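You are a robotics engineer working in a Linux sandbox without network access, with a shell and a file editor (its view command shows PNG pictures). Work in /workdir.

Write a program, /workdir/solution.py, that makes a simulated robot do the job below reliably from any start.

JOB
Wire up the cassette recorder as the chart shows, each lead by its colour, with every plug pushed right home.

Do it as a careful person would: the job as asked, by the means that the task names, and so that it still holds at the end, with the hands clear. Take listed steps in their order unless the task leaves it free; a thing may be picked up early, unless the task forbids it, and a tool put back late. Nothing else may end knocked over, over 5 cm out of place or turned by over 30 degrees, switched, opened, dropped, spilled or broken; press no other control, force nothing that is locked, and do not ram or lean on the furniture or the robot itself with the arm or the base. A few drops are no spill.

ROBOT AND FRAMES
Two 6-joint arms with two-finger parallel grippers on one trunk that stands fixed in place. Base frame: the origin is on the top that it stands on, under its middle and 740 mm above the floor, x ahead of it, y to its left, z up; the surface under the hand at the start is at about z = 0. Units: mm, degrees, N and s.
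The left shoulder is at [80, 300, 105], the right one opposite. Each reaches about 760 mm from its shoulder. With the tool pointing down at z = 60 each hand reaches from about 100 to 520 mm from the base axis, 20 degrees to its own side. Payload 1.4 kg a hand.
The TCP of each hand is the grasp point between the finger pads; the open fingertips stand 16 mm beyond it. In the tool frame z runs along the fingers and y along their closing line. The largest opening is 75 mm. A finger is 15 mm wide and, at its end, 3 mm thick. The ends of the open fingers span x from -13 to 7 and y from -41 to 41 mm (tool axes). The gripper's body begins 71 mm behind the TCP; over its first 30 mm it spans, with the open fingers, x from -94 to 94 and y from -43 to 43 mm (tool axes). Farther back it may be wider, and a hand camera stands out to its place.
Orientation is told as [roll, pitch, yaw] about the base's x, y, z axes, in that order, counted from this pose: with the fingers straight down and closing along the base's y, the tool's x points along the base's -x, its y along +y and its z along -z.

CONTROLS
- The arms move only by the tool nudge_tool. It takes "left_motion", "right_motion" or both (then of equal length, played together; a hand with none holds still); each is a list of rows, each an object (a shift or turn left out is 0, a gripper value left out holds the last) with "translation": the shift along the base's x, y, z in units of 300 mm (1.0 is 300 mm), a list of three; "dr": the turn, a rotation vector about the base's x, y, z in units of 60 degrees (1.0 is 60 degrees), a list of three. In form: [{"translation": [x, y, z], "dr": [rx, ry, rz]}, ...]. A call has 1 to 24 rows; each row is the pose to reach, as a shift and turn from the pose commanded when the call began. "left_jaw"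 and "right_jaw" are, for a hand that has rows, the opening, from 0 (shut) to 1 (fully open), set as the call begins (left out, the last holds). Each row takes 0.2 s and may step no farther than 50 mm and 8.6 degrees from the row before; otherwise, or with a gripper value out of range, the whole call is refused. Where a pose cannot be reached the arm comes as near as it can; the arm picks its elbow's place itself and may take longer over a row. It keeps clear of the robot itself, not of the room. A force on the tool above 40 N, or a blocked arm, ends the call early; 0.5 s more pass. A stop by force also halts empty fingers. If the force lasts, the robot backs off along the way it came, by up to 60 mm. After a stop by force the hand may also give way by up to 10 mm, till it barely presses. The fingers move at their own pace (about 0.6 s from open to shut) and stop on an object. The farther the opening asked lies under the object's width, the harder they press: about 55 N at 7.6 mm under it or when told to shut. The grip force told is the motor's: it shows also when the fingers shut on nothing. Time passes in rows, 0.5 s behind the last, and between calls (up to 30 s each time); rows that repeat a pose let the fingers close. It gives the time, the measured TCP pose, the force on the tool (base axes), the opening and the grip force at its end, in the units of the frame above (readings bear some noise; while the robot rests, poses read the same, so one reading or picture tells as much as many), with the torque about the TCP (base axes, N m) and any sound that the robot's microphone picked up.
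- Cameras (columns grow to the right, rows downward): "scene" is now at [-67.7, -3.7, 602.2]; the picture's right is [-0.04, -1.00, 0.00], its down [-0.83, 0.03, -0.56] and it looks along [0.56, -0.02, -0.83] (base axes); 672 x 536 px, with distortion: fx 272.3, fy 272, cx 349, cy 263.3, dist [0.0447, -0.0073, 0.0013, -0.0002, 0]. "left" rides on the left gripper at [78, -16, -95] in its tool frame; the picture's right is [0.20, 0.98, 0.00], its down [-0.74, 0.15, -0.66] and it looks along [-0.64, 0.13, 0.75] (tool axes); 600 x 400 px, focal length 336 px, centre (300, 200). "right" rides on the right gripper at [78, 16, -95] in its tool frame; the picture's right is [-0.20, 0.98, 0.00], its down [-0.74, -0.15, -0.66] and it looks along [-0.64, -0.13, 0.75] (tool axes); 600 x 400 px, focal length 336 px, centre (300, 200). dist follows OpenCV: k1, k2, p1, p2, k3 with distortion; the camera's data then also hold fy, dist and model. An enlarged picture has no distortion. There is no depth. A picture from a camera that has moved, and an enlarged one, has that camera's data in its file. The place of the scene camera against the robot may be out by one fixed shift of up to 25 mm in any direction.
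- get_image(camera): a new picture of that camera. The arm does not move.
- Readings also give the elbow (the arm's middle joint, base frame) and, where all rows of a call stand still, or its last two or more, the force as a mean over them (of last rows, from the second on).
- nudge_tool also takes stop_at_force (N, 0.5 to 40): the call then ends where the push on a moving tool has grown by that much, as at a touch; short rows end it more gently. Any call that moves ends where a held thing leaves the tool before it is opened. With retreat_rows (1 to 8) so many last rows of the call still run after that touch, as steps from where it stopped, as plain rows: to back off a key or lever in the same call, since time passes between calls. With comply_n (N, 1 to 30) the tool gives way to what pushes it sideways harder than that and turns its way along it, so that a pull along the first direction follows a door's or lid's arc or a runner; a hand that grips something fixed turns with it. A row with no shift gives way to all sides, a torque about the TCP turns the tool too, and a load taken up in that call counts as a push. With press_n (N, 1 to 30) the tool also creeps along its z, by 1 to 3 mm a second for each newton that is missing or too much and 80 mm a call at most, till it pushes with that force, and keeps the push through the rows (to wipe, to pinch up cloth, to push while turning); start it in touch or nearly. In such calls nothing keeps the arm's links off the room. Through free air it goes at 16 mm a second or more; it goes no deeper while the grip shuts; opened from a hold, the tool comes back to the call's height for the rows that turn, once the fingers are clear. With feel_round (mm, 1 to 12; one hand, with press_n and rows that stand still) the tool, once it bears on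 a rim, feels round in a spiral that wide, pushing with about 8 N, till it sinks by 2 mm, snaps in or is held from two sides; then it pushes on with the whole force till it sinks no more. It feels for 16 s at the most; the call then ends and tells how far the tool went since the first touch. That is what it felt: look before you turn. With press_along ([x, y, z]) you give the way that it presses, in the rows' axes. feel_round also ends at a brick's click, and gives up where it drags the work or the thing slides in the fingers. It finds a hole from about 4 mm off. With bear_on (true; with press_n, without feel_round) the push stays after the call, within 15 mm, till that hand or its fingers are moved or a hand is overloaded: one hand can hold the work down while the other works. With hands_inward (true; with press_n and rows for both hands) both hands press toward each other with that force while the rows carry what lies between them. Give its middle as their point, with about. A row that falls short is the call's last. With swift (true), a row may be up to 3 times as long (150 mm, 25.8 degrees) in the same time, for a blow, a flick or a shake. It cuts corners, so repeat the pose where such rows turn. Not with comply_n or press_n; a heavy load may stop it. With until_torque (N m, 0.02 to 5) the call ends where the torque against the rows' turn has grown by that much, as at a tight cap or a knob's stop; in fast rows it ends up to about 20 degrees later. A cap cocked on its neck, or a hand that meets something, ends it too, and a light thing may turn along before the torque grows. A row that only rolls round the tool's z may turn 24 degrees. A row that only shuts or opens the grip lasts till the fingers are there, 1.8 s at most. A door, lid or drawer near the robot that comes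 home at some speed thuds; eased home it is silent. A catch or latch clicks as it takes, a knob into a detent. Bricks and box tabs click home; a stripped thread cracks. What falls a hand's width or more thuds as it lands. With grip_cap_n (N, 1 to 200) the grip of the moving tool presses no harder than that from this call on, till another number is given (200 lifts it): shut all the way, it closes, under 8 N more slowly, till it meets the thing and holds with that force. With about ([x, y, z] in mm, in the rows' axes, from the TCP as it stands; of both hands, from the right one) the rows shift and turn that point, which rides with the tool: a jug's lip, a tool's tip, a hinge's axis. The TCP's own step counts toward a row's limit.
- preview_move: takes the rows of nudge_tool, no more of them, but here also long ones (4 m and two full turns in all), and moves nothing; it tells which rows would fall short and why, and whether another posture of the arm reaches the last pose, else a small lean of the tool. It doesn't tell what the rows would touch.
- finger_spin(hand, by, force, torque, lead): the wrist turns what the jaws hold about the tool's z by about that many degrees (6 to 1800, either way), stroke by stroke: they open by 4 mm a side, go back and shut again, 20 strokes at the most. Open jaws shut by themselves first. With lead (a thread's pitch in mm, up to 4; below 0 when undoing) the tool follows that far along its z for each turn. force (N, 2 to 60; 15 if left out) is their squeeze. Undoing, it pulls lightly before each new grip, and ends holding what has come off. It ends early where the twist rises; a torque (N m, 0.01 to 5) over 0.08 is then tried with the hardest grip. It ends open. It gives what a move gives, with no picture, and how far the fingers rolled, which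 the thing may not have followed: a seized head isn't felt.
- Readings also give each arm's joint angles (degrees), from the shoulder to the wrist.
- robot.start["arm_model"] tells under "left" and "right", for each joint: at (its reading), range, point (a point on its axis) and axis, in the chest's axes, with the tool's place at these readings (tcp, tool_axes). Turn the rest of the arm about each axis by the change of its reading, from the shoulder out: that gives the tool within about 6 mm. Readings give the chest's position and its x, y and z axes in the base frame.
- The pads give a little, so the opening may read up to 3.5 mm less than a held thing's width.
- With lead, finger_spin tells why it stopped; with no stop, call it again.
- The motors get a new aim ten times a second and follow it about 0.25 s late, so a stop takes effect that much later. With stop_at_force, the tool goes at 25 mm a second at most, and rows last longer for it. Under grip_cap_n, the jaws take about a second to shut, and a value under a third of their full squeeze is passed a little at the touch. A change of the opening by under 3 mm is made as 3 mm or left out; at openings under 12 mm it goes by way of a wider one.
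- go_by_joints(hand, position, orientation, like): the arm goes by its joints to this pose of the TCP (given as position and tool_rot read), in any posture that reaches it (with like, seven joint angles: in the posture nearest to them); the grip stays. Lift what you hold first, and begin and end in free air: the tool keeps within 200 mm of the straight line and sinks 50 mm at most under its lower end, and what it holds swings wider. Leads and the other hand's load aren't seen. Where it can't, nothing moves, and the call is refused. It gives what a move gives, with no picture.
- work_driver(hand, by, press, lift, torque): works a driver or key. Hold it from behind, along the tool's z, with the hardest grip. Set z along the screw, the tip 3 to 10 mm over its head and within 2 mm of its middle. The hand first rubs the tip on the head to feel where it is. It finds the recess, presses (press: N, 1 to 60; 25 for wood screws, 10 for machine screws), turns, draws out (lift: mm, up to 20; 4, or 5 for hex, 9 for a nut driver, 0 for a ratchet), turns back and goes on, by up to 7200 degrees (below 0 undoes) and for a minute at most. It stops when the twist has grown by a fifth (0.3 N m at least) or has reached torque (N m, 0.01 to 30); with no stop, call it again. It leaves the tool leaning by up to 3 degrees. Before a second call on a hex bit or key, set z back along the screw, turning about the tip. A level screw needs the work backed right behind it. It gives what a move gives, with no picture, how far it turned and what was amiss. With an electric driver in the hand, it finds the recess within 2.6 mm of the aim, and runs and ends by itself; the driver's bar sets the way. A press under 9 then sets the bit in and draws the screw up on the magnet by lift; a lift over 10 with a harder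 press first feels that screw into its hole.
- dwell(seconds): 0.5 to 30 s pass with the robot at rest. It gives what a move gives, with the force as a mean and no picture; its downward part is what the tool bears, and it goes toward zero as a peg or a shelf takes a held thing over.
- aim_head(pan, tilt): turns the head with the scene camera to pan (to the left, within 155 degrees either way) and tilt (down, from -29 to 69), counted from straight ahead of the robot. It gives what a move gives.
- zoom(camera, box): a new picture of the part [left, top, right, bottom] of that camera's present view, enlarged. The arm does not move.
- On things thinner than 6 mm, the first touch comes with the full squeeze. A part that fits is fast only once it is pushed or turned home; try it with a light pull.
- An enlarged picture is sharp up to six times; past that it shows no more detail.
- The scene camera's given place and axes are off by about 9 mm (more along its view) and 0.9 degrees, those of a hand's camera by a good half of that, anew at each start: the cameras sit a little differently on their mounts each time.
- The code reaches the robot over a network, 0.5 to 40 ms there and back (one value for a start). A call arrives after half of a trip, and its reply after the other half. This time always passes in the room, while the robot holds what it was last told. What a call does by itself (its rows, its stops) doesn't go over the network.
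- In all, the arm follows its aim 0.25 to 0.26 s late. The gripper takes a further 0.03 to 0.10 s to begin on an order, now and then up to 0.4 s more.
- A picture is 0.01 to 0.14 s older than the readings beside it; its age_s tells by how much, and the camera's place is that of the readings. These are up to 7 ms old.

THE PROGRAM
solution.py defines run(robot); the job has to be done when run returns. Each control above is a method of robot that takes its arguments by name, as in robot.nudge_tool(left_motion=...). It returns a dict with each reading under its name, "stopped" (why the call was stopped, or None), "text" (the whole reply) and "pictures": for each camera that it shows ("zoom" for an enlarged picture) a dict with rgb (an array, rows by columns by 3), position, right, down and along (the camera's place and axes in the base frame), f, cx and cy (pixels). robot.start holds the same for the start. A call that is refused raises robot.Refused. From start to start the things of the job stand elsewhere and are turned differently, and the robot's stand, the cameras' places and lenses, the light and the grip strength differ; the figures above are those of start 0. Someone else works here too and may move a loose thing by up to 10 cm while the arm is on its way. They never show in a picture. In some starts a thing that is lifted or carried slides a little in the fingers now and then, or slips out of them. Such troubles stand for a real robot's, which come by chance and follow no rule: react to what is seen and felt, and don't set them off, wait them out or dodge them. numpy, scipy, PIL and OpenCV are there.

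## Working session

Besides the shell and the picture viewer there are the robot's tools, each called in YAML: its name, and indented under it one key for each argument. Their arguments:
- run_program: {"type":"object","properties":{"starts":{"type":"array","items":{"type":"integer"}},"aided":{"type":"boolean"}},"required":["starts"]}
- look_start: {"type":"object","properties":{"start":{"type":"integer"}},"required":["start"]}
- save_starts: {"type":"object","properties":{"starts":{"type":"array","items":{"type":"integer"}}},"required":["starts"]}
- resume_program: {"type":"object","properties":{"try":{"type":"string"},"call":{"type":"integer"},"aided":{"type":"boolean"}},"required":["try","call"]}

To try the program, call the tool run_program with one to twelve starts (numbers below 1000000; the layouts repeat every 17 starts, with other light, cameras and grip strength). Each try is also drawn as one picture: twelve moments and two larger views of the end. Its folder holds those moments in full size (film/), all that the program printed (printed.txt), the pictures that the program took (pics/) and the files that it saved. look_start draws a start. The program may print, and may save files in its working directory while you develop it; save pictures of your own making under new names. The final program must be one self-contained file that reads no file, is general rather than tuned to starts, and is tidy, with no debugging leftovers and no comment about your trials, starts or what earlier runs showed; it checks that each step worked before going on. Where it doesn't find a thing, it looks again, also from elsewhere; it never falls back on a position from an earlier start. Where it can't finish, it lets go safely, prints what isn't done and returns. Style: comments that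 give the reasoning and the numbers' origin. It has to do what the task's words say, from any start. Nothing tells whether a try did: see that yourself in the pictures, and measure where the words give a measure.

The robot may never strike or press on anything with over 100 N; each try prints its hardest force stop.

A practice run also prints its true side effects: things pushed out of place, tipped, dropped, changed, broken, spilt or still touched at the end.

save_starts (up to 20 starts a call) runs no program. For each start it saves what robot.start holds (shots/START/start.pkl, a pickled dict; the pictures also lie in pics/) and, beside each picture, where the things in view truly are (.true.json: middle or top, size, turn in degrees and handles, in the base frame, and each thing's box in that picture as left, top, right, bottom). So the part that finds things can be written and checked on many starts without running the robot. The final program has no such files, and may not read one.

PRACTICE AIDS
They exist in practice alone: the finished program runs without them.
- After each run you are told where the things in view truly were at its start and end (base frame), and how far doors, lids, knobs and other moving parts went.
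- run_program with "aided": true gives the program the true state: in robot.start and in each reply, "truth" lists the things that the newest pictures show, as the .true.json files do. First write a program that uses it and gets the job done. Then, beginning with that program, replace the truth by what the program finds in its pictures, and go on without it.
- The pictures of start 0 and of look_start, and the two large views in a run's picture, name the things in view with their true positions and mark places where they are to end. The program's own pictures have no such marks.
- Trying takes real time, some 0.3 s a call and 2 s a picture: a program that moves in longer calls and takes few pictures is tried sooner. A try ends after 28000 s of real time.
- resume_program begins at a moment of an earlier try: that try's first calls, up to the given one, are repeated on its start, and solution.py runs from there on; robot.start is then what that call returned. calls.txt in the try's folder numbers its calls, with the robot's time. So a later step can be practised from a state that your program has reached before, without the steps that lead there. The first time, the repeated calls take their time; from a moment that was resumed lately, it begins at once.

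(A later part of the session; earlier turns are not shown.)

resume_program:
  try: "027_start94"
  call: 187

```text
start 94: the program ran to its end; ended at 230 s after 3 calls; force stops 1, the hardest at 40 N; side effects: none; picture: runs/029_start94/film.png
truly, at the start (base frame, mm): white lead middle [225.0, 121.0, 3.0]; white plug middle [303.0, 186.0, 6.0], turned -67.0 degrees; white plug middle [326.0, 131.0, 6.0], turned -67.0 degrees; red lead middle [241.0, 33.0, 3.0]; red plug middle [336.0, 71.0, 6.0], turned -86.0 degrees; red plug middle [341.0, 11.0, 6.0], turned -86.0 degrees; blue lead middle [245.0, 328.0, 3.0]; blue plug middle [344.0, 352.0, 6.0], turned -94.0 degrees; blue plug middle [340.0, 292.0, 6.0], turned -94.0 degrees; green lead middle [194.0, -288.0, 3.0]; green plug middle [285.0, -241.0, 6.0], turned -80.0 degrees; green plug middle [295.0, -301.0, 6.0], turned -80.0 degrees; yellow lead middle [201.0, -78.0, 5.0]; yellow plug middle [292.0, -29.0, 6.0], turned -78.0 degrees; yellow plug middle [300.0, -86.0, 6.0], turned -79.0 degrees; black lead middle [217.0, -148.0, 4.0]
truly, at the end (base frame, mm): white lead middle [225.0, 121.0, 3.0]; white plug middle [303.0, 186.0, 6.0], turned -67.0 degrees; white plug middle [326.0, 131.0, 6.0], turned -67.0 degrees; red lead middle [242.0, 34.0, 3.0]; red plug middle [336.0, 71.0, 7.0], turned -86.0 degrees; red plug middle [343.0, 15.0, 6.0], turned -86.0 degrees; blue lead middle [245.0, 328.0, 3.0]; blue plug middle [344.0, 352.0, 6.0], turned -94.0 degrees; blue plug middle [340.0, 292.0, 6.0], turned -94.0 degrees; green lead middle [198.0, -264.0, 3.0]; green plug middle [287.0, -240.0, 7.0], turned -99.0 degrees; green plug middle [301.0, -306.0, 6.0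], turned -101.0 degrees; yellow lead middle [273.0, -116.0, 12.0]; yellow plug middle [307.0, -7.0, 6.0], turned -51.0 degrees; yellow plug middle [393.0, -165.0, 38.0], turned -91.0 degrees; black lead middle [277.0, -53.0, 18.0]
[[282.6, -291.4, 28.7], [10.0, -48.9, -36.1], [-0.8, 0.8, 3.2], [-0.09, 0.03, -0.03], 31.3, [17.6, -41.0, 0.0, 163.2, 16.0, 119.7, 37.6], None, 229.1]
[[283.3, -293.1, 28.7], [9.2, -49.3, -35.7], [-0.8, 1.4, 1.1], [-0.02, 0.0, 0.03], 21.1, [17.5, -40.6, 0.0, 163.1, 15.6, 120.2, 37.2], 'stopped in row 1 (right hand): the force on the tool passed its limit at 40 N (the readings are from after the stop); the commanded pose is now the measured one', 229.9]
```

```bash
cd /workdir && ./mk.sh && wc -l src/*.py dbg.py solution.py && cat src/p1_geom.py src/p2_rack.py
```

```text
   142 src/p1_geom.py
   166 src/p2_rack.py
   201 src/p3_plugs.py
   132 src/p4_arm.py
   220 src/p5_hand.py
   250 src/p6_table.py
   510 src/p7_job.py
    39 dbg.py
  1660 solution.py
  3320 total
import functools
import itertools

import cv2
import numpy as np
from scipy import ndimage
from scipy.optimize import least_squares, minimize
from scipy.spatial.transform import Rotation


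class GiveUp(Exception):
    """The job can't be finished, for the reason given."""


# ---------------------------------------------------------------- geometry

X, Y, Z = np.eye(3)


def turn(rotvec_deg):
    return Rotation.from_rotvec(rotvec_deg, degrees=True).as_matrix()


def rotvec(matrix):
    return Rotation.from_matrix(matrix).as_rotvec(degrees=True)


def heading(yaw):
    return np.array([np.cos(np.radians(yaw)), np.sin(np.radians(yaw)), 0.0])


def wrap(angle):
    return (angle + 180.0) % 360.0 - 180.0


def unit(v):
    return v / np.maximum(np.linalg.norm(v, axis=-1, keepdims=True), 1e-9)


class Pose:
    """A rigid motion: x -> R x + p."""

    def __init__(self, R, p):
        self.R, self.p = np.asarray(R, float), np.asarray(p, float)

    def __call__(self, points):
        return np.asarray(points, float) @ self.R.T + self.p

    def __matmul__(self, other):
        return Pose(self.R @ other.R, self(other.p))

    def inv(self):
        return Pose(self.R.T, -self.R.T @ self.p)

    def nudged(self, six):
        """Shifted by six[:3] (mm) and turned about its own place by six[3:] (degrees)."""
        return Pose(turn(six[3:6]) @ self.R, self.p + six[:3])


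class View:
    """A pinhole picture with the camera's pose in some frame."""

    def __init__(self, rgb, f, centre, pose):
        self.rgb, self.f, self.centre, self.pose = rgb, f, np.asarray(centre, float), pose

    @classmethod
    def of(cls, picture):
        axes = np.column_stack([picture["right"], picture["down"], picture["along"]])
        pose = Pose(Rotation.from_matrix(axes).as_matrix(), picture["position"])
        # The given centre counts from the picture's corner, array indices from a pixel's middle.
        centre = [picture["cx"] - 0.5, picture["cy"] - 0.5]
        return cls(np.asarray(picture["rgb"], np.float32), picture["f"], centre, pose)

    def at(self, pose):
        return View(self.rgb, self.f, self.centre, pose)

    def project(self, points):
        local = (np.asarray(points, float) - self.pose.p) @ self.pose.R
        return self.centre + self.f * local[..., :2] / np.maximum(local[..., 2:], 1e-3)

    def hit(self, pixels, axis, level):
        """Where the pixels' rays meet the plane on which that coordinate has that value."""
        flat = (np.asarray(pixels, float) - self.centre) / self.f
        rays = np.concatenate([flat, np.ones_like(flat[..., :1])], -1) @ self.pose.R.T
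        return self.pose.p + rays * ((level - self.pose.p[axis]) / rays[..., axis:axis + 1])

    def margin(self, pixels):
        """How far the pixels lie inside the picture."""
        size = np.array(self.rgb.shape[1::-1]) - 1
        return np.minimum(pixels, size - pixels).min(-1)


def sample(image, pixels):
    """Bilinear values of an image at an array of (column, row) places."""
    flat = np.clip(pixels, -9, 9999).reshape(-1, 2).astype(np.float32)
    rows = -(-len(flat) // 1024)
    padded = np.resize(flat, (rows, 1024, 2))
    values = cv2.remap(image, padded, None, cv2.INTER_LINEAR, borderMode=cv2.BORDER_REPLICATE)
    values = values.reshape((rows * 1024,) + image.shape[2:])[:len(flat)]
    return values.reshape(pixels.shape[:-1] + image.shape[2:])


class Grid:
    """Even points on a plane, onto which pictures are laid to undo their perspective."""

    def __init__(self, origin, across, down, size, step):
        self.origin, self.step = np.asarray(origin, float), step
        self.axes = np.array([across, down], float)
        self.shape = (int(size[1] / step), int(size[0] / step))

    def point(self, pixels):
        return self.origin + self.step * np.asarray(pixels, float) @ self.axes

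    def pixel(self, points):
        return (np.asarray(points, float) - self.origin) @ self.axes.T / self.step

    def paint(self, views):
        """The colours on the grid, each from the view that has it farthest from its border."""
        points = self.point(np.dstack(np.indices(self.shape)[::-1]))
        image, best = np.zeros(self.shape + (3,), np.float32), np.zeros(self.shape)
        for view in views:
            pixels = view.project(points)
            margin = view.margin(pixels)
            better = margin > best
            if better.any():
                image[better] = sample(view.rgb, pixels[better])
                best[better] = margin[better]
        return image, best > 1


def grey(rgb):
    return rgb.mean(-1).astype(np.float32)


def peak(score, row, col):
    """A maximum's place to a fraction of a pixel, as (column, row)."""
    def offset(a, b, c):
        return float(np.clip((a - c) / min(2 * (a - 2 * b + c), -1e-9), -1, 1))
    return np.array([col + offset(*score[row, col - 1:col + 2]),
                     row + offset(*score[row - 1:row + 2, col])])


# ---------------------------------------------------------------- the rack of devices
# Rack frame: x into the devices' common front plane, y along it to the left from the recorder's
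# middle, z up from the table.  All sizes are in mm, measured in straightened pictures.

SOCKET_NAMES = ["left speaker", "tuner OUT L", "tuner OUT R", "recorder OUT L", "recorder IN L",
                "recorder IN R", "recorder MIC", "recorder DC", "recorder OUT R", "microphone",
                "battery DC", "right speaker"]
SOCKET_Y = np.array([297.0, 221, 173, 110, 66, 22, -22, -66, -110, -168, -233, -307])
SOCKET_Z = 38.0
SOCKETS = np.column_stack([0 * SOCKET_Y, SOCKET_Y, 0 * SOCKET_Y + SOCKET_Z])
CONES = np.array([[0, 297.0, 96], [0, -307, 96]])  # the speakers' middles
FACES = [(261, 333, 133), (142, 252, 103), (-132, 132, 131), (-194, -142, 79), (-262, -204, 83),
         (-343, -271, 133)]  # each device's front: from y, to y, top z
BOARD_TOP = 11.0
RING_LOOK = [(2.0, 20), (6.5, 85), (8.4, 185)]  # brightness up to each radius
CONE_LOOK = [(9.0, 25), (26.0, 42), (30.0, 20), (33.0, 65)]
FACE_GRID = Grid([0, 360, 140], -Y, -Z, (730, 140), 0.5)


def round_template(look, step):
    half = int(look[-1][0] / step)
    radius = np.hypot(*(np.indices((2 * half + 1,) * 2) - half)) * step
    image = np.full(radius.shape, float(look[-1][1]))
    for edge, value in look[-2::-1]:
        image += (value - image) * np.clip((edge - radius) / step + 0.5, 0, 1)
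    return image.astype(np.float32), (radius <= look[-1][0]).astype(np.float32), half


def find_round(image, grid, look, least):
    """Points on the grid where a round mark of that look is seen, the clearest first."""
    template, mask, half = round_template(look, grid.step)
    score = cv2.matchTemplate(grey(image), template, cv2.TM_CCOEFF_NORMED, mask=mask)
    score = np.nan_to_num(score, nan=0, posinf=0, neginf=0)
    tops = (score == ndimage.maximum_filter(score, half)) & (score > least) & (score <= 1)
    tops[[0, -1]] = tops[:, [0, -1]] = False
    places = sorted(zip(*np.nonzero(tops)), key=lambda place: -score[place])
    return np.array([grid.point(peak(score, *place) + half) for place in places]).reshape(-1, 3)


def find_rack(views):
    """The scene camera's pose in the rack frame from its views in the base frame, or None."""
    camera = views[0]
    for depth in (410, 360, 460, 310, 510):  # rings match when laid within about 60 mm of their plane
        grid = Grid([depth, 650, 170], -Y, -Z, (1300, 270), 0.8)
        rings = find_round(grid.paint(views)[0], grid, RING_LOOK, 0.55)[:40]
        spots = camera.hit(camera.project(rings), 2, SOCKET_Z)[:, :2] @ [1, 1j]
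        best = (0, None)
        for i, j in itertools.permutations(range(len(spots)), 2):
            # Take two rings as the recorder's outer sockets and count how many others then fit.
            scale = (spots[i] - spots[j]) / (1j * (SOCKET_Y[3] - SOCKET_Y[8]))
            if abs(abs(scale) - 1) < 0.08 and abs(np.angle(scale)) < 0.6:
                middle = (spots[i] + spots[j]) / 2
                gaps = abs(middle + scale * 1j * SOCKET_Y[:, None] - spots).min(1)
                best = max(best, ((gaps < 4).sum(), (middle, scale)), key=lambda b: b[0])
        if best[0] >= 10:
            middle, scale = best[1]
            rack = Pose(turn(np.angle(scale, deg=True) * Z), [middle.real, middle.imag, 0])
            pose = rack.inv() @ camera.pose
            # A row that seems too long or too short means that the camera stands nearer or farther.
            return Pose(pose.R, SOCKET_Z * Z + (pose.p - SOCKET_Z * Z) / abs(scale))
    return None


def refine_scene_pose(views, pose):
    """Fit the scene camera's pose to the sockets and the speaker cones; None if too few are seen."""
    for _ in range(2):
        camera = views[0].at(pose)
        face = FACE_GRID.paint([view.at(pose) for view in views])[0]
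        marks, pixels = [], []
        for known, look in ((SOCKETS, RING_LOOK), (CONES, CONE_LOOK)):
            found = find_round(face, FACE_GRID, look, 0.55)
            for point in known:
                near = found[np.linalg.norm(found - point, axis=1) < 6]
                if len(near):
                    marks.append(point)
                    pixels.append(camera.project(near[0]))
        if len(marks) < 10:
            return None

        def errors(six):
            seen = camera.at(pose.nudged(six)).hit(pixels, 0, 0)
            # Marks are found to 0.15 mm; the camera's axes are known to about a degree.
            return np.r_[(seen - marks)[:, 1:].ravel() / 0.15, six[3:]]
        pose = pose.nudged(least_squares(errors, np.zeros(6), loss="soft_l1").x)
    return pose


def pattern(image, step):
    """The fine pattern of a picture, free of its lighting."""
    level = np.log(cv2.GaussianBlur(grey(image), (0, 0), 0.7) + 25)
    return level - cv2.GaussianBlur(level, (0, 0), 4 / step)


class Faces:
    """The devices' fronts as the scene camera saw them: a target by which a hand camera finds its
    true pose, which the arm's readings tell only to some millimetres and degrees."""

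    def __init__(self, views):
        self.levels = []
        face, seen = FACE_GRID.paint(views)
        # Patches of 19 mm to search, and of 8 mm, which show between the fingers, to measure.
        for step, half in ((1.0, 9), (0.5, 8)):
            grid = Grid(FACE_GRID.origin, -Y, -Z, (730, 140), step)
            where = FACE_GRID.pixel(grid.point(np.dstack(np.indices(grid.shape)[::-1])))
            image = pattern(sample(cv2.GaussianBlur(face, (0, 0), step), where), step)
            flat = np.zeros(grid.shape, np.uint8)
            for low, high, top in FACES:
                corners = grid.pixel([[0, high, top], [0, low, BOARD_TOP]]).astype(int)
                flat[corners[0, 1]:corners[1, 1], corners[0, 0]:corners[1, 0]] = 1
            flat &= sample(seen.astype(np.uint8), where)
            inside = cv2.erode(flat, np.ones((2 * half + 1,) * 2, np.uint8))
            detail = (cv2.cornerMinEigenVal(image, 2 * half - 3) * inside)[::7, ::7]
            spots = 7 * np.argwhere(detail > 0.1 * np.percentile(detail, 99))[:, ::-1]
            self.levels.append((grid, image, half, spots))

    def _match(self, view, level, reach):
        """Points of the fronts and the places on their plane at which the view shows them."""
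        grid, image, half, spots = self.levels[level]
        pad = int(reach / grid.step) + half
        wide = Grid(grid.point([-pad, -pad]), -Y, -Z,
                    (np.array(grid.shape[::-1]) + 2 * pad) * grid.step, grid.step)
        blur = 0.5 * grid.step * view.f / abs(view.pose.p[0])
        smooth = View(cv2.GaussianBlur(view.rgb, (0, 0), blur), view.f, view.centre, view.pose)
        laid, seen = wide.paint([smooth])
        laid = pattern(laid, grid.step) * seen
        points, found = [], []
        for col, row in spots[seen[spots[:, 1] + pad, spots[:, 0] + pad]]:
            patch = image[row - half:row + half + 1, col - half:col + half + 1]
            score = cv2.matchTemplate(laid[row:row + 2 * pad + 1, col:col + 2 * pad + 1], patch,
                                      cv2.TM_CCOEFF_NORMED)
            r, c = np.unravel_index(score[1:-1, 1:-1].argmax(), np.array(score.shape) - 2)
            if score[r + 1, c + 1] > (0.7, 0.87)[level]:
                points.append(grid.point([col, row]))
                found.append(wide.point(peak(score, r + 1, c + 1) + [col + half, row + half]))
        return np.reshape(points, (-1, 3)), np.reshape(found, (-1, 3))

    def locate(self, view, doubt):
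        """The camera's true pose from a view whose pose may be out by about that much (mm), and by a
        degree for every 4 mm of it; None if too little is seen."""
        guess = pose = view.pose
        for level, reach, noise in ((0, min(8 + 4 * doubt, 45), 1.5), (0, 6, 0.8), (1, 3, 0.4), (1, 1.5, 0.3)):
            points, found = self._match(view.at(pose), level, reach)
            if len(points) and reach > 8:
                # Rings and letters repeat, so far searches go astray: keep the shifts that agree.
                shift, gap = found - points, np.linalg.norm(points[:, None] - points, axis=2)
                agree = (np.linalg.norm(shift[:, None] - shift, axis=2) < 2 + 0.1 * gap) & (gap < 120)
                keep = agree[agree.sum(1).argmax()]
                points, found = points[keep], found[keep]
            if len(points) < 5:
                continue
            pixels = view.at(pose).project(found)

            def errors(six):
                moved = pose.nudged(six)
                off = (view.at(moved).hit(pixels, 0, 0) - points)[:, 1:].ravel() / noise
                off = off / (1 + off ** 2) ** 0.4  # stray matches count for less
                return np.r_[off, (moved.p - guess.p) / doubt, 4 * rotvec(moved.R @ guess.R.T) / doubt]
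            pose = pose.nudged(least_squares(errors, np.zeros(6)).x)
        if len(points) < 5:
            return None
        good = points[np.linalg.norm(view.at(pose).hit(pixels, 0, 0) - points, axis=1) < 0.5]
        self.good = good  #DBG
        # A single word or ring might be one of its twins, unless the pose was nearly known.
        return pose if len(good) >= 25 and np.ptp(good[:, 1]) > min(5 * doubt, 60) else None
```

```bash
cd /workdir && cat src/p3_plugs.py src/p4_arm.py
```

```text
# ---------------------------------------------------------------- the plugs
# Plug frame: the origin in the middle of the body's front, x along the pin.

BODY, RELIEF, RADIUS = 28.0, 10.0, 6.0  # lengths of body and strain relief; half the body's width
# log(red / green) and log(blue / green), as measured on the leads; black and white share "grey".
TINTS = {"table": (0.36, -0.35), "grey": (0, 0), "blue": (-0.41, 0.55), "red": (1.05, -0.13),
         "yellow": (0.08, -1.05), "green": (-0.6, -0.5)}


def tint_gaps(rgb):
    """How far each pixel's tint lies from each of the known ones."""
    level = np.log(rgb + 12)
    tint = level[..., [0, 2]] - level[..., 1:2]
    return {name: np.linalg.norm(tint - np.float32(value), axis=-1) for name, value in TINTS.items()}


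def likeness(rgb, colour):
    """From 0 to 1, how much each pixel looks like that colour rather than another or the table."""
    gaps = tint_gaps(rgb)
    own = gaps.pop(colour if colour in TINTS else "grey")
    like = np.clip(0.5 + (np.min(list(gaps.values()), 0) - own) / 0.4, 0, 1)
    if colour not in TINTS:
        bright = np.clip((grey(rgb) - 100) / 50, 0, 1)
        like *= bright if colour == "white" else 1 - bright
    return like.astype(np.float32)


def pin_size(colour):
    """The pin's length and half width: the black lead has stubby power plugs."""
    return (10.0, 2.5) if colour == "black" else (14.0, 1.6)


def plug_edges(colour, eye, spacing):
    """Points that far apart on the edges that are seen from that place in the plug frame: the
    points, the edges' directions, and each one's kind (the part's number on an outline, -1 inside)."""
    length, thick = pin_size(colour)
    # Pin, body and strain relief: the number of sides, and (x, half width) from front to back.
    parts = [(16, [(length - 0.5, 0.8 * thick), (0, thick)]),
             (8, [(0, 5.1), (-1, RADIUS), (1 - BODY, RADIUS), (-BODY, 5.1)]),
             (16, [(-BODY, 4.15), (-BODY - RELIEF, 2.95)])]
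    solids, found = [], []
    for number, (sides, profile) in enumerate(parts):
        angles = (np.arange(sides) + 0.5) * 2 * np.pi / sides
        ring = np.column_stack([0 * angles, np.cos(angles), np.sin(angles)]) / np.cos(angles[0])
        corners = np.array([x * X + half * ring for x, half in profile])
        nexts = np.roll(corners, -1, 1)
        normals = unit(np.cross(corners[1:] - corners[:-1], nexts[:-1] - corners[:-1]))
        normals = np.concatenate([[0 * ring + X], normals, [0 * ring - X]])
        levels = (normals * np.concatenate([corners[:1], corners])).sum(-1)
        seen = normals @ eye > levels
        solids.append((normals.reshape(-1, 3), levels.ravel()))
        for j, k in np.ndindex(corners.shape[:2]):
            edges = [(nexts[j, k], seen[j, k], seen[j + 1, k])]
            if j + 1 < len(corners) and (sides == 8 or seen[j + 1, k] != seen[j + 1, k - 1]):
                edges.append((corners[j + 1, k], seen[j + 1, k], seen[j + 1, k - 1]))
            for end, one, other in edges:
                start = corners[j, k]
                count = round(np.linalg.norm(np.cross(end - start, unit(start - eye))) / spacing + 0.3)
                inside = one and other or (number, j) == (2, 0)
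                for share in (np.arange(count if one or other else 0) + 0.5) / max(count, 1):
                    found.append([*start + share * (end - start), *unit(end - start),
                                  -1 if inside else number, number])
    found = np.array(found)
    rays = found[:, None, :3] + np.arange(0.5, 50)[:, None] * unit(eye - found[:, None, :3])
    for number, (normals, levels) in enumerate(solids):
        clear = (found[:, 7] == number) | ~(rays @ normals.T < levels).all(-1).any(-1)
        found, rays = found[clear], rays[clear]
    return found[:, :3], found[:, 3:6], found[:, 6]


class PlugFit:
    """Scores poses of a plug of one colour by how its edges lie on those of a picture."""

    def __init__(self, view, colour, guess):
        self.view = view
        self.points, self.along, self.kind = plug_edges(colour, guess.inv()(view.pose.p), 1.5)
        self.scale = view.f / np.linalg.norm(guess.p - view.pose.p)  # pixels for a millimetre
        self.colour = colour

    def blur(self, mm):
        """Judge edges over this width: wide to search, narrow to measure."""
        self.gap = max(mm * self.scale, 1.0)
        smooth = cv2.GaussianBlur(self.view.rgb, (0, 0), 0.6 * self.gap)
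        self.image = np.dstack([np.log(smooth + 20), likeness(smooth, self.colour)])

    def score(self, pose, shifts=np.zeros((1, 3))):
        points = pose(self.points)
        pixels = self.view.project(points)
        normal = unit(self.view.project(points + self.along @ pose.R.T) - pixels)[:, ::-1] * [1, -1]
        axis = self.view.project(pose(self.points * X * 0.8 - 2 * X))
        normal *= self.gap * np.sign(((pixels - axis) * normal).sum(1))[:, None]
        pixels = self.view.project(points + shifts[:, None])
        outer, inner = sample(self.image, pixels + normal), sample(self.image, pixels - normal)
        step = np.linalg.norm((outer - inner)[..., :3], axis=-1)
        outline = np.tanh(step / 0.6) * (0.3 + 0.7 * inner[..., 3]) + 0.5 * (inner - outer)[..., 3]
        crease = 0.4 * np.tanh(step / 0.25) * np.minimum(inner, outer)[..., 3]
        pin = 0.6 * np.tanh(step / 0.6)
        return np.where(self.kind < 0, crease, np.where(self.kind == 0, pin, outline)).mean(-1)

    def polish(self, pose, moves):
        """The best pose nearby and its score.  Each move is a first step (shift and turn) to try."""
        moves = np.array(moves, float)

        def cost(amounts):
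            return -self.score(pose.nudged(amounts @ moves))[0]
        simplex = np.vstack([np.zeros(len(moves)), np.eye(len(moves))])
        best = minimize(cost, simplex[0], method="Nelder-Mead",
                        options={"initial_simplex": simplex, "xatol": 0.03, "fatol": 1e-3})
        pose = pose.nudged(best.x @ moves)
        return pose, self.score(pose)[0]


def lying(x, y, yaw):
    return Pose(turn(yaw * Z), [x, y, RADIUS])


def plug_guesses(like, grid):
    """Rough poses of plugs in a colour's map of the table, with how well each one matches."""
    solid = cv2.blur(like, (9, 9))  # cables, 4 mm thick, stay under a half in this
    spots = np.argwhere((solid == ndimage.maximum_filter(solid, 5)) & (solid > 0.7))[:, ::-1]
    body = [(x, y, 1 / 27) for x in range(-26, 0, 3) for y in (-4.5, 0, 4.5)]
    relief = [(x, y, 0.5 / 9) for x in (-30, -33, -36) for y in (-2, 0, 2)]
    beside = [(x, y, -1 / 22) for x in range(-38, 5, 4) for y in (-9.5, 9.5)]
    ahead = [(x, y, -0.5 / 9) for x in (4, 7, 10) for y in (-4, 0, 4)]
    marks = np.array(body + relief + beside + ahead) + [BODY / 2, 0, 0]
    yaws = np.arange(-180, 180, 7.5)
    turned = np.array([marks * [1, 1, 0] @ turn(yaw * Z).T for yaw in yaws])
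    shifts = np.array(list(itertools.product(range(-10, 11, 2), range(-10, 11, 2), [0])))
    guesses, tried = [], []
    for spot in grid.point(spots[np.argsort(-solid[spots[:, 1], spots[:, 0]])]):
        if len(tried) < 30 and all(np.linalg.norm(spot - other) > 9 for other in tried):
            tried.append(spot)
            scores = sample(like, grid.pixel(spot + shifts[:, None, None] + turned)) @ marks[:, 2]
            scores -= 0.1 * (abs(yaws) > 110)  # where both ends look alike, it points to the devices
            shift, yaw = np.unravel_index(scores.argmax(), scores.shape)
            front = spot + shifts[shift] + BODY / 2 * heading(yaws[yaw])
            guesses.append((scores.max(), lying(*front[:2], yaws[yaw])))
    kept = []
    for score, pose in sorted(guesses, key=lambda guess: -guess[0]):
        if score > 0.7 and all(np.linalg.norm(middle(pose) - middle(other)) > 12 for _, other in kept):
            kept.append((score, pose))
    return kept


def middle(plug):
    return plug(-BODY / 2 * X)


def yaw_of(plug):
    return np.degrees(np.arctan2(plug.R[1, 0], plug.R[0, 0]))


def crop(view, point, half_width):
    """The part of a view that shows that much to each side of a point."""
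    half = int(view.f * half_width / np.linalg.norm(point - view.pose.p)) + 4
    corner = view.project(point).astype(int) - half
    rgb = sample(view.rgb, corner + np.dstack(np.indices((2 * half,) * 2)[::-1]))
    return View(rgb, view.f, view.centre - corner, view.pose)


def best_crop(views, point):
    return crop(max(views, key=lambda view: view.margin(view.project(point))), point, 45)


def tipped(pitch):
    """A plug with its back raised by its cable and its front rim or pin on the table, in the frame of
    one that lies flat."""
    sin, cos = np.sin(np.radians(pitch)), np.cos(np.radians(pitch))
    return Pose(turn(pitch * Y), [BODY / 2 * (cos - 1), 0, max(RADIUS * cos, 1.6 + 14 * sin) - RADIUS])


def fit_lying(views, colour, guess, pitch=0):
    """A plug's pose on the table from the scene camera's views and a rough one, as if it were laid flat
    from that pitch; and the score."""
    view, pose = best_crop(views, middle(guess)), guess @ tipped(pitch)
    pose = Pose(pose.R, pose.p + view.hit(view.project(middle(guess)), 2, middle(pose)[2]) - middle(pose))
    fit = PlugFit(view, colour, pose)
    for width in (1.5, 0.5):
        fit.blur(width)
        pose, score = fit.polish(pose, [[1, 0, 0, 0, 0, 0], [0, 1, 0, 0, 0, 0], [0, 0, 0, 0, 0, 3]])
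    return pose @ tipped(pitch).inv(), score - pitch * (10 + pitch) / 10000  # in doubt, it lies flat


def fit_seated(views, colour, socket):
    """How far a plug's body stands off that socket, or None if no plug of that colour is in it."""
    guess = Pose(np.eye(3), SOCKETS[socket] - 4 * X)
    fit = PlugFit(best_crop(views, middle(guess)), colour, guess)
    fit.blur(1.0)
    shifts = np.arange(-11, 6, 0.5)[:, None] * X
    pose = Pose(guess.R, guess.p + shifts[fit.score(guess, shifts).argmax()])
    fit.blur(0.4)
    pose, score = fit.polish(pose, [[0.5, 0, 0, 0, 0, 0], [0, 0.3, 0, 0, 0, 0], [0, 0, 0, 0, 0, 1]])
    back = pose([(x, y, 0) for x in np.arange(-BODY - 6, -BODY + 8, 2) for y in (-2, 0, 2)])
    share = sample(fit.image[..., 3], fit.view.project(back)).mean()
    DBG('seat', fit, pose, (socket, round(-pose.p[0], 1), round(float(score), 2), round(float(share), 2)), quiet=score < .15 or share < .6)
    # The black plugs' front edge hardly shows on the dark sockets, and they read 0.9 mm too deep.
    gap = 0.9 * (colour == "black") - pose.p[0]
    # With less than 3 mm of its pin in, a plug falls out; what looks so lies under the socket.
    return gap if score > 0.2 and share > 0.6 and gap < pin_size(colour)[0] - 3 else None


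# ---------------------------------------------------------------- the arms

TOOL_DOWN = np.diag([-1.0, 1.0, -1.0])
JOINTS = [0, 1, 3, 4, 5, 6]  # the third of the seven readings belongs to no joint
STIFFNESS = np.array([80, 80, 80, 10, 10, 10.0])  # N m for each radian that a joint is held off its aim


def tool_axes(lean, yaw):
    """The tool with its fingers leaning forward by that much, toward that heading."""
    return turn(yaw * Z) @ turn(-lean * Y) @ TOOL_DOWN


class Stopped(Exception):
    """A move ended early: by force, by a plug's slipping out or at the arm's reach."""


class Arm:
    """One arm in the frame of its own readings."""

    def __init__(self, robot, side):
        self.robot, self.side = robot, side
        self.model = robot.start["arm_model"][side]
        self.chest = Pose(np.transpose(robot.start["chest axes"]), robot.start["chest position"])
        self.take(robot.start)
        self.aim, self.jaw = self.read, self.width  # what the motors were last told

    def take(self, reply):
        angles = Rotation.from_euler("xyz", reply[self.side + "_tool_rot"], degrees=True)
        self.read = Pose(angles.as_matrix() @ TOOL_DOWN, reply[self.side + "_position"])
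        self.joints = np.array(reply[self.side + "_joint angles"])[JOINTS]
        self.force = np.array(reply[self.side + "_ft_force"])
        self.width = reply[self.side + "_gripper_width"]
        self.reply = reply

    def chain(self, joints):
        """The tool's pose at these joint angles, and each joint's axis and a point on it."""
        carried, axes, points = self.chest, [], []
        for angle, i in zip(joints, JOINTS):
            axis, point = unit(np.array(self.model["axis"][i])), np.array(self.model["point"][i])
            axes.append(carried.R @ axis)
            points.append(carried(point))
            R = turn(axis * (angle - self.model["at"][i]))
            carried = carried @ Pose(R, point - R @ point)
        tool = Pose(Rotation.from_matrix(np.transpose(self.model["tool_axes"])).as_matrix(),
                    self.model["tcp"])
        return carried @ tool, np.array(axes), np.array(points)

    def solve(self, pose):
        """The joint angles for a pose, nearest to the present ones."""
        joints = self.joints.copy()
        for _ in range(12):
            tool, axes, points = self.chain(joints)
            jacobian = np.vstack([np.radians(np.cross(axes, tool.p - points)).T, axes.T])
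            step = np.linalg.lstsq(jacobian, np.r_[pose.p - tool.p, rotvec(pose.R @ tool.R.T)], rcond=1e-4)[0]
            joints += step / max(1, abs(step).max() / 15)
            if abs(step).max() < 1e-3:
                break
        return joints

    def rows(self, poses):
        return [{"translation": ((pose.p - self.aim.p) / 300).tolist(),
                 "dr": (rotvec(pose.R @ self.aim.R.T) / 60).tolist()} for pose in poses]

    def send(self, poses, jaw=None, **options):
        """Go through these poses, with the jaws at that opening (mm)."""
        path = []
        for pose in poses:
            path += self.line(path[-1] if path else self.aim, pose, 45)
        for first in range(0, len(path), 24):
            batch = path[first:first + 24]
            request = {self.side + "_motion": self.rows(batch), **options}
            if jaw is not None:
                request[self.side + "_jaw"], self.jaw = jaw / 75, jaw
            try:
                reply = self.robot.nudge_tool(**request)
            except self.robot.Refused as refusal:
                raise Stopped from refusal
            self.take(reply)
            if reply["stopped"] or self.side + " hand out of reach" in reply["text"]:
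                DBG('stop', None, None, (self.side, reply["stopped"], [l for l in reply['text'].split('\n') if 'reach' in l], self.force))
                self.aim = self.read
                raise Stopped
            self.aim = batch[-1]

    def reaches(self, poses):
        reply = self.robot.preview_move(**{self.side + "_motion": self.rows(poses)})
        return self.side + " hand would fall short" not in reply

    @staticmethod
    def line(start, end, step):
        """Poses from one to the other, in steps under a row's 50 mm and 8.6 degrees."""
        twist = rotvec(end.R @ start.R.T)
        count = int(np.ceil(max(np.linalg.norm(end.p - start.p) / step, np.linalg.norm(twist) / 7, 1)))
        return [start.nudged(np.r_[end.p - start.p, twist] * k / count) for k in range(1, count + 1)]

    def move(self, pose, step=30.0, jaw=None):
        self.send(self.line(self.aim, pose, step) + [pose], jaw)

    def trembling(self, poses, sizes):
        """The poses with all joints swung to and fro by these sizes (degrees).  Each joint swings in
        the sense that makes the swings cancel best at the fingers."""
        tool, axes, points = self.chain(self.solve(poses[-1]))
        senses = np.array(list(itertools.product((1, -1), repeat=6)))
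        sense = senses[np.linalg.norm(senses @ np.cross(axes, tool(25 * Z) - points), axis=1).argmin()]
        swings = np.asarray(sizes) * (-1.0) ** np.arange(len(poses))
        return [self.chain(self.solve(pose) + swing * sense)[0] for pose, swing in zip(poses, swings)]

    def settle(self, pose, step=30.0, jaw=None):
        """Go to a pose in free air.  Friction holds each joint up to half a degree off its aim, which
        is 3 mm at the fingers; a fading shake leaves them there to about half a millimetre.  What is
        left is sag, or the robot's own backing off after a stop, so commands count from there on."""
        shake = self.trembling([pose] * 8, np.linspace(1.0, 0.2, 8))
        self.send(self.line(self.aim, pose, step) + shake + [pose], jaw)
        self.aim = self.read

    def creep(self, poses):
        """Go through poses close together, trembling so that no joint sticks and lags behind."""
        self.send(self.trembling(poses, 0.5) + poses[-1:])

    def strained(self, pose, point, force):
        """The command with which the arm, held at that pose, pushes with that force at that point.
        A command that merely lay beyond the pose would fold the soft wrist and push askew."""
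        joints = self.solve(pose)
        _, axes, points = self.chain(joints)
        give = np.degrees(np.cross(axes, point - points) / 1000 / STIFFNESS[:, None])  # for each newton
        # The robot stops as blocked where a joint is 28.6 degrees off its aim.  Before the wrist's pitch
        # comes to that, the push is tilted down, toward the line of the fingers.
        pitch = give[3] @ force
        force = force - (pitch - np.clip(pitch, -25.5, 25.5)) / give[3, 2] * Z
        return self.chain(joints + give @ force)[0]
```

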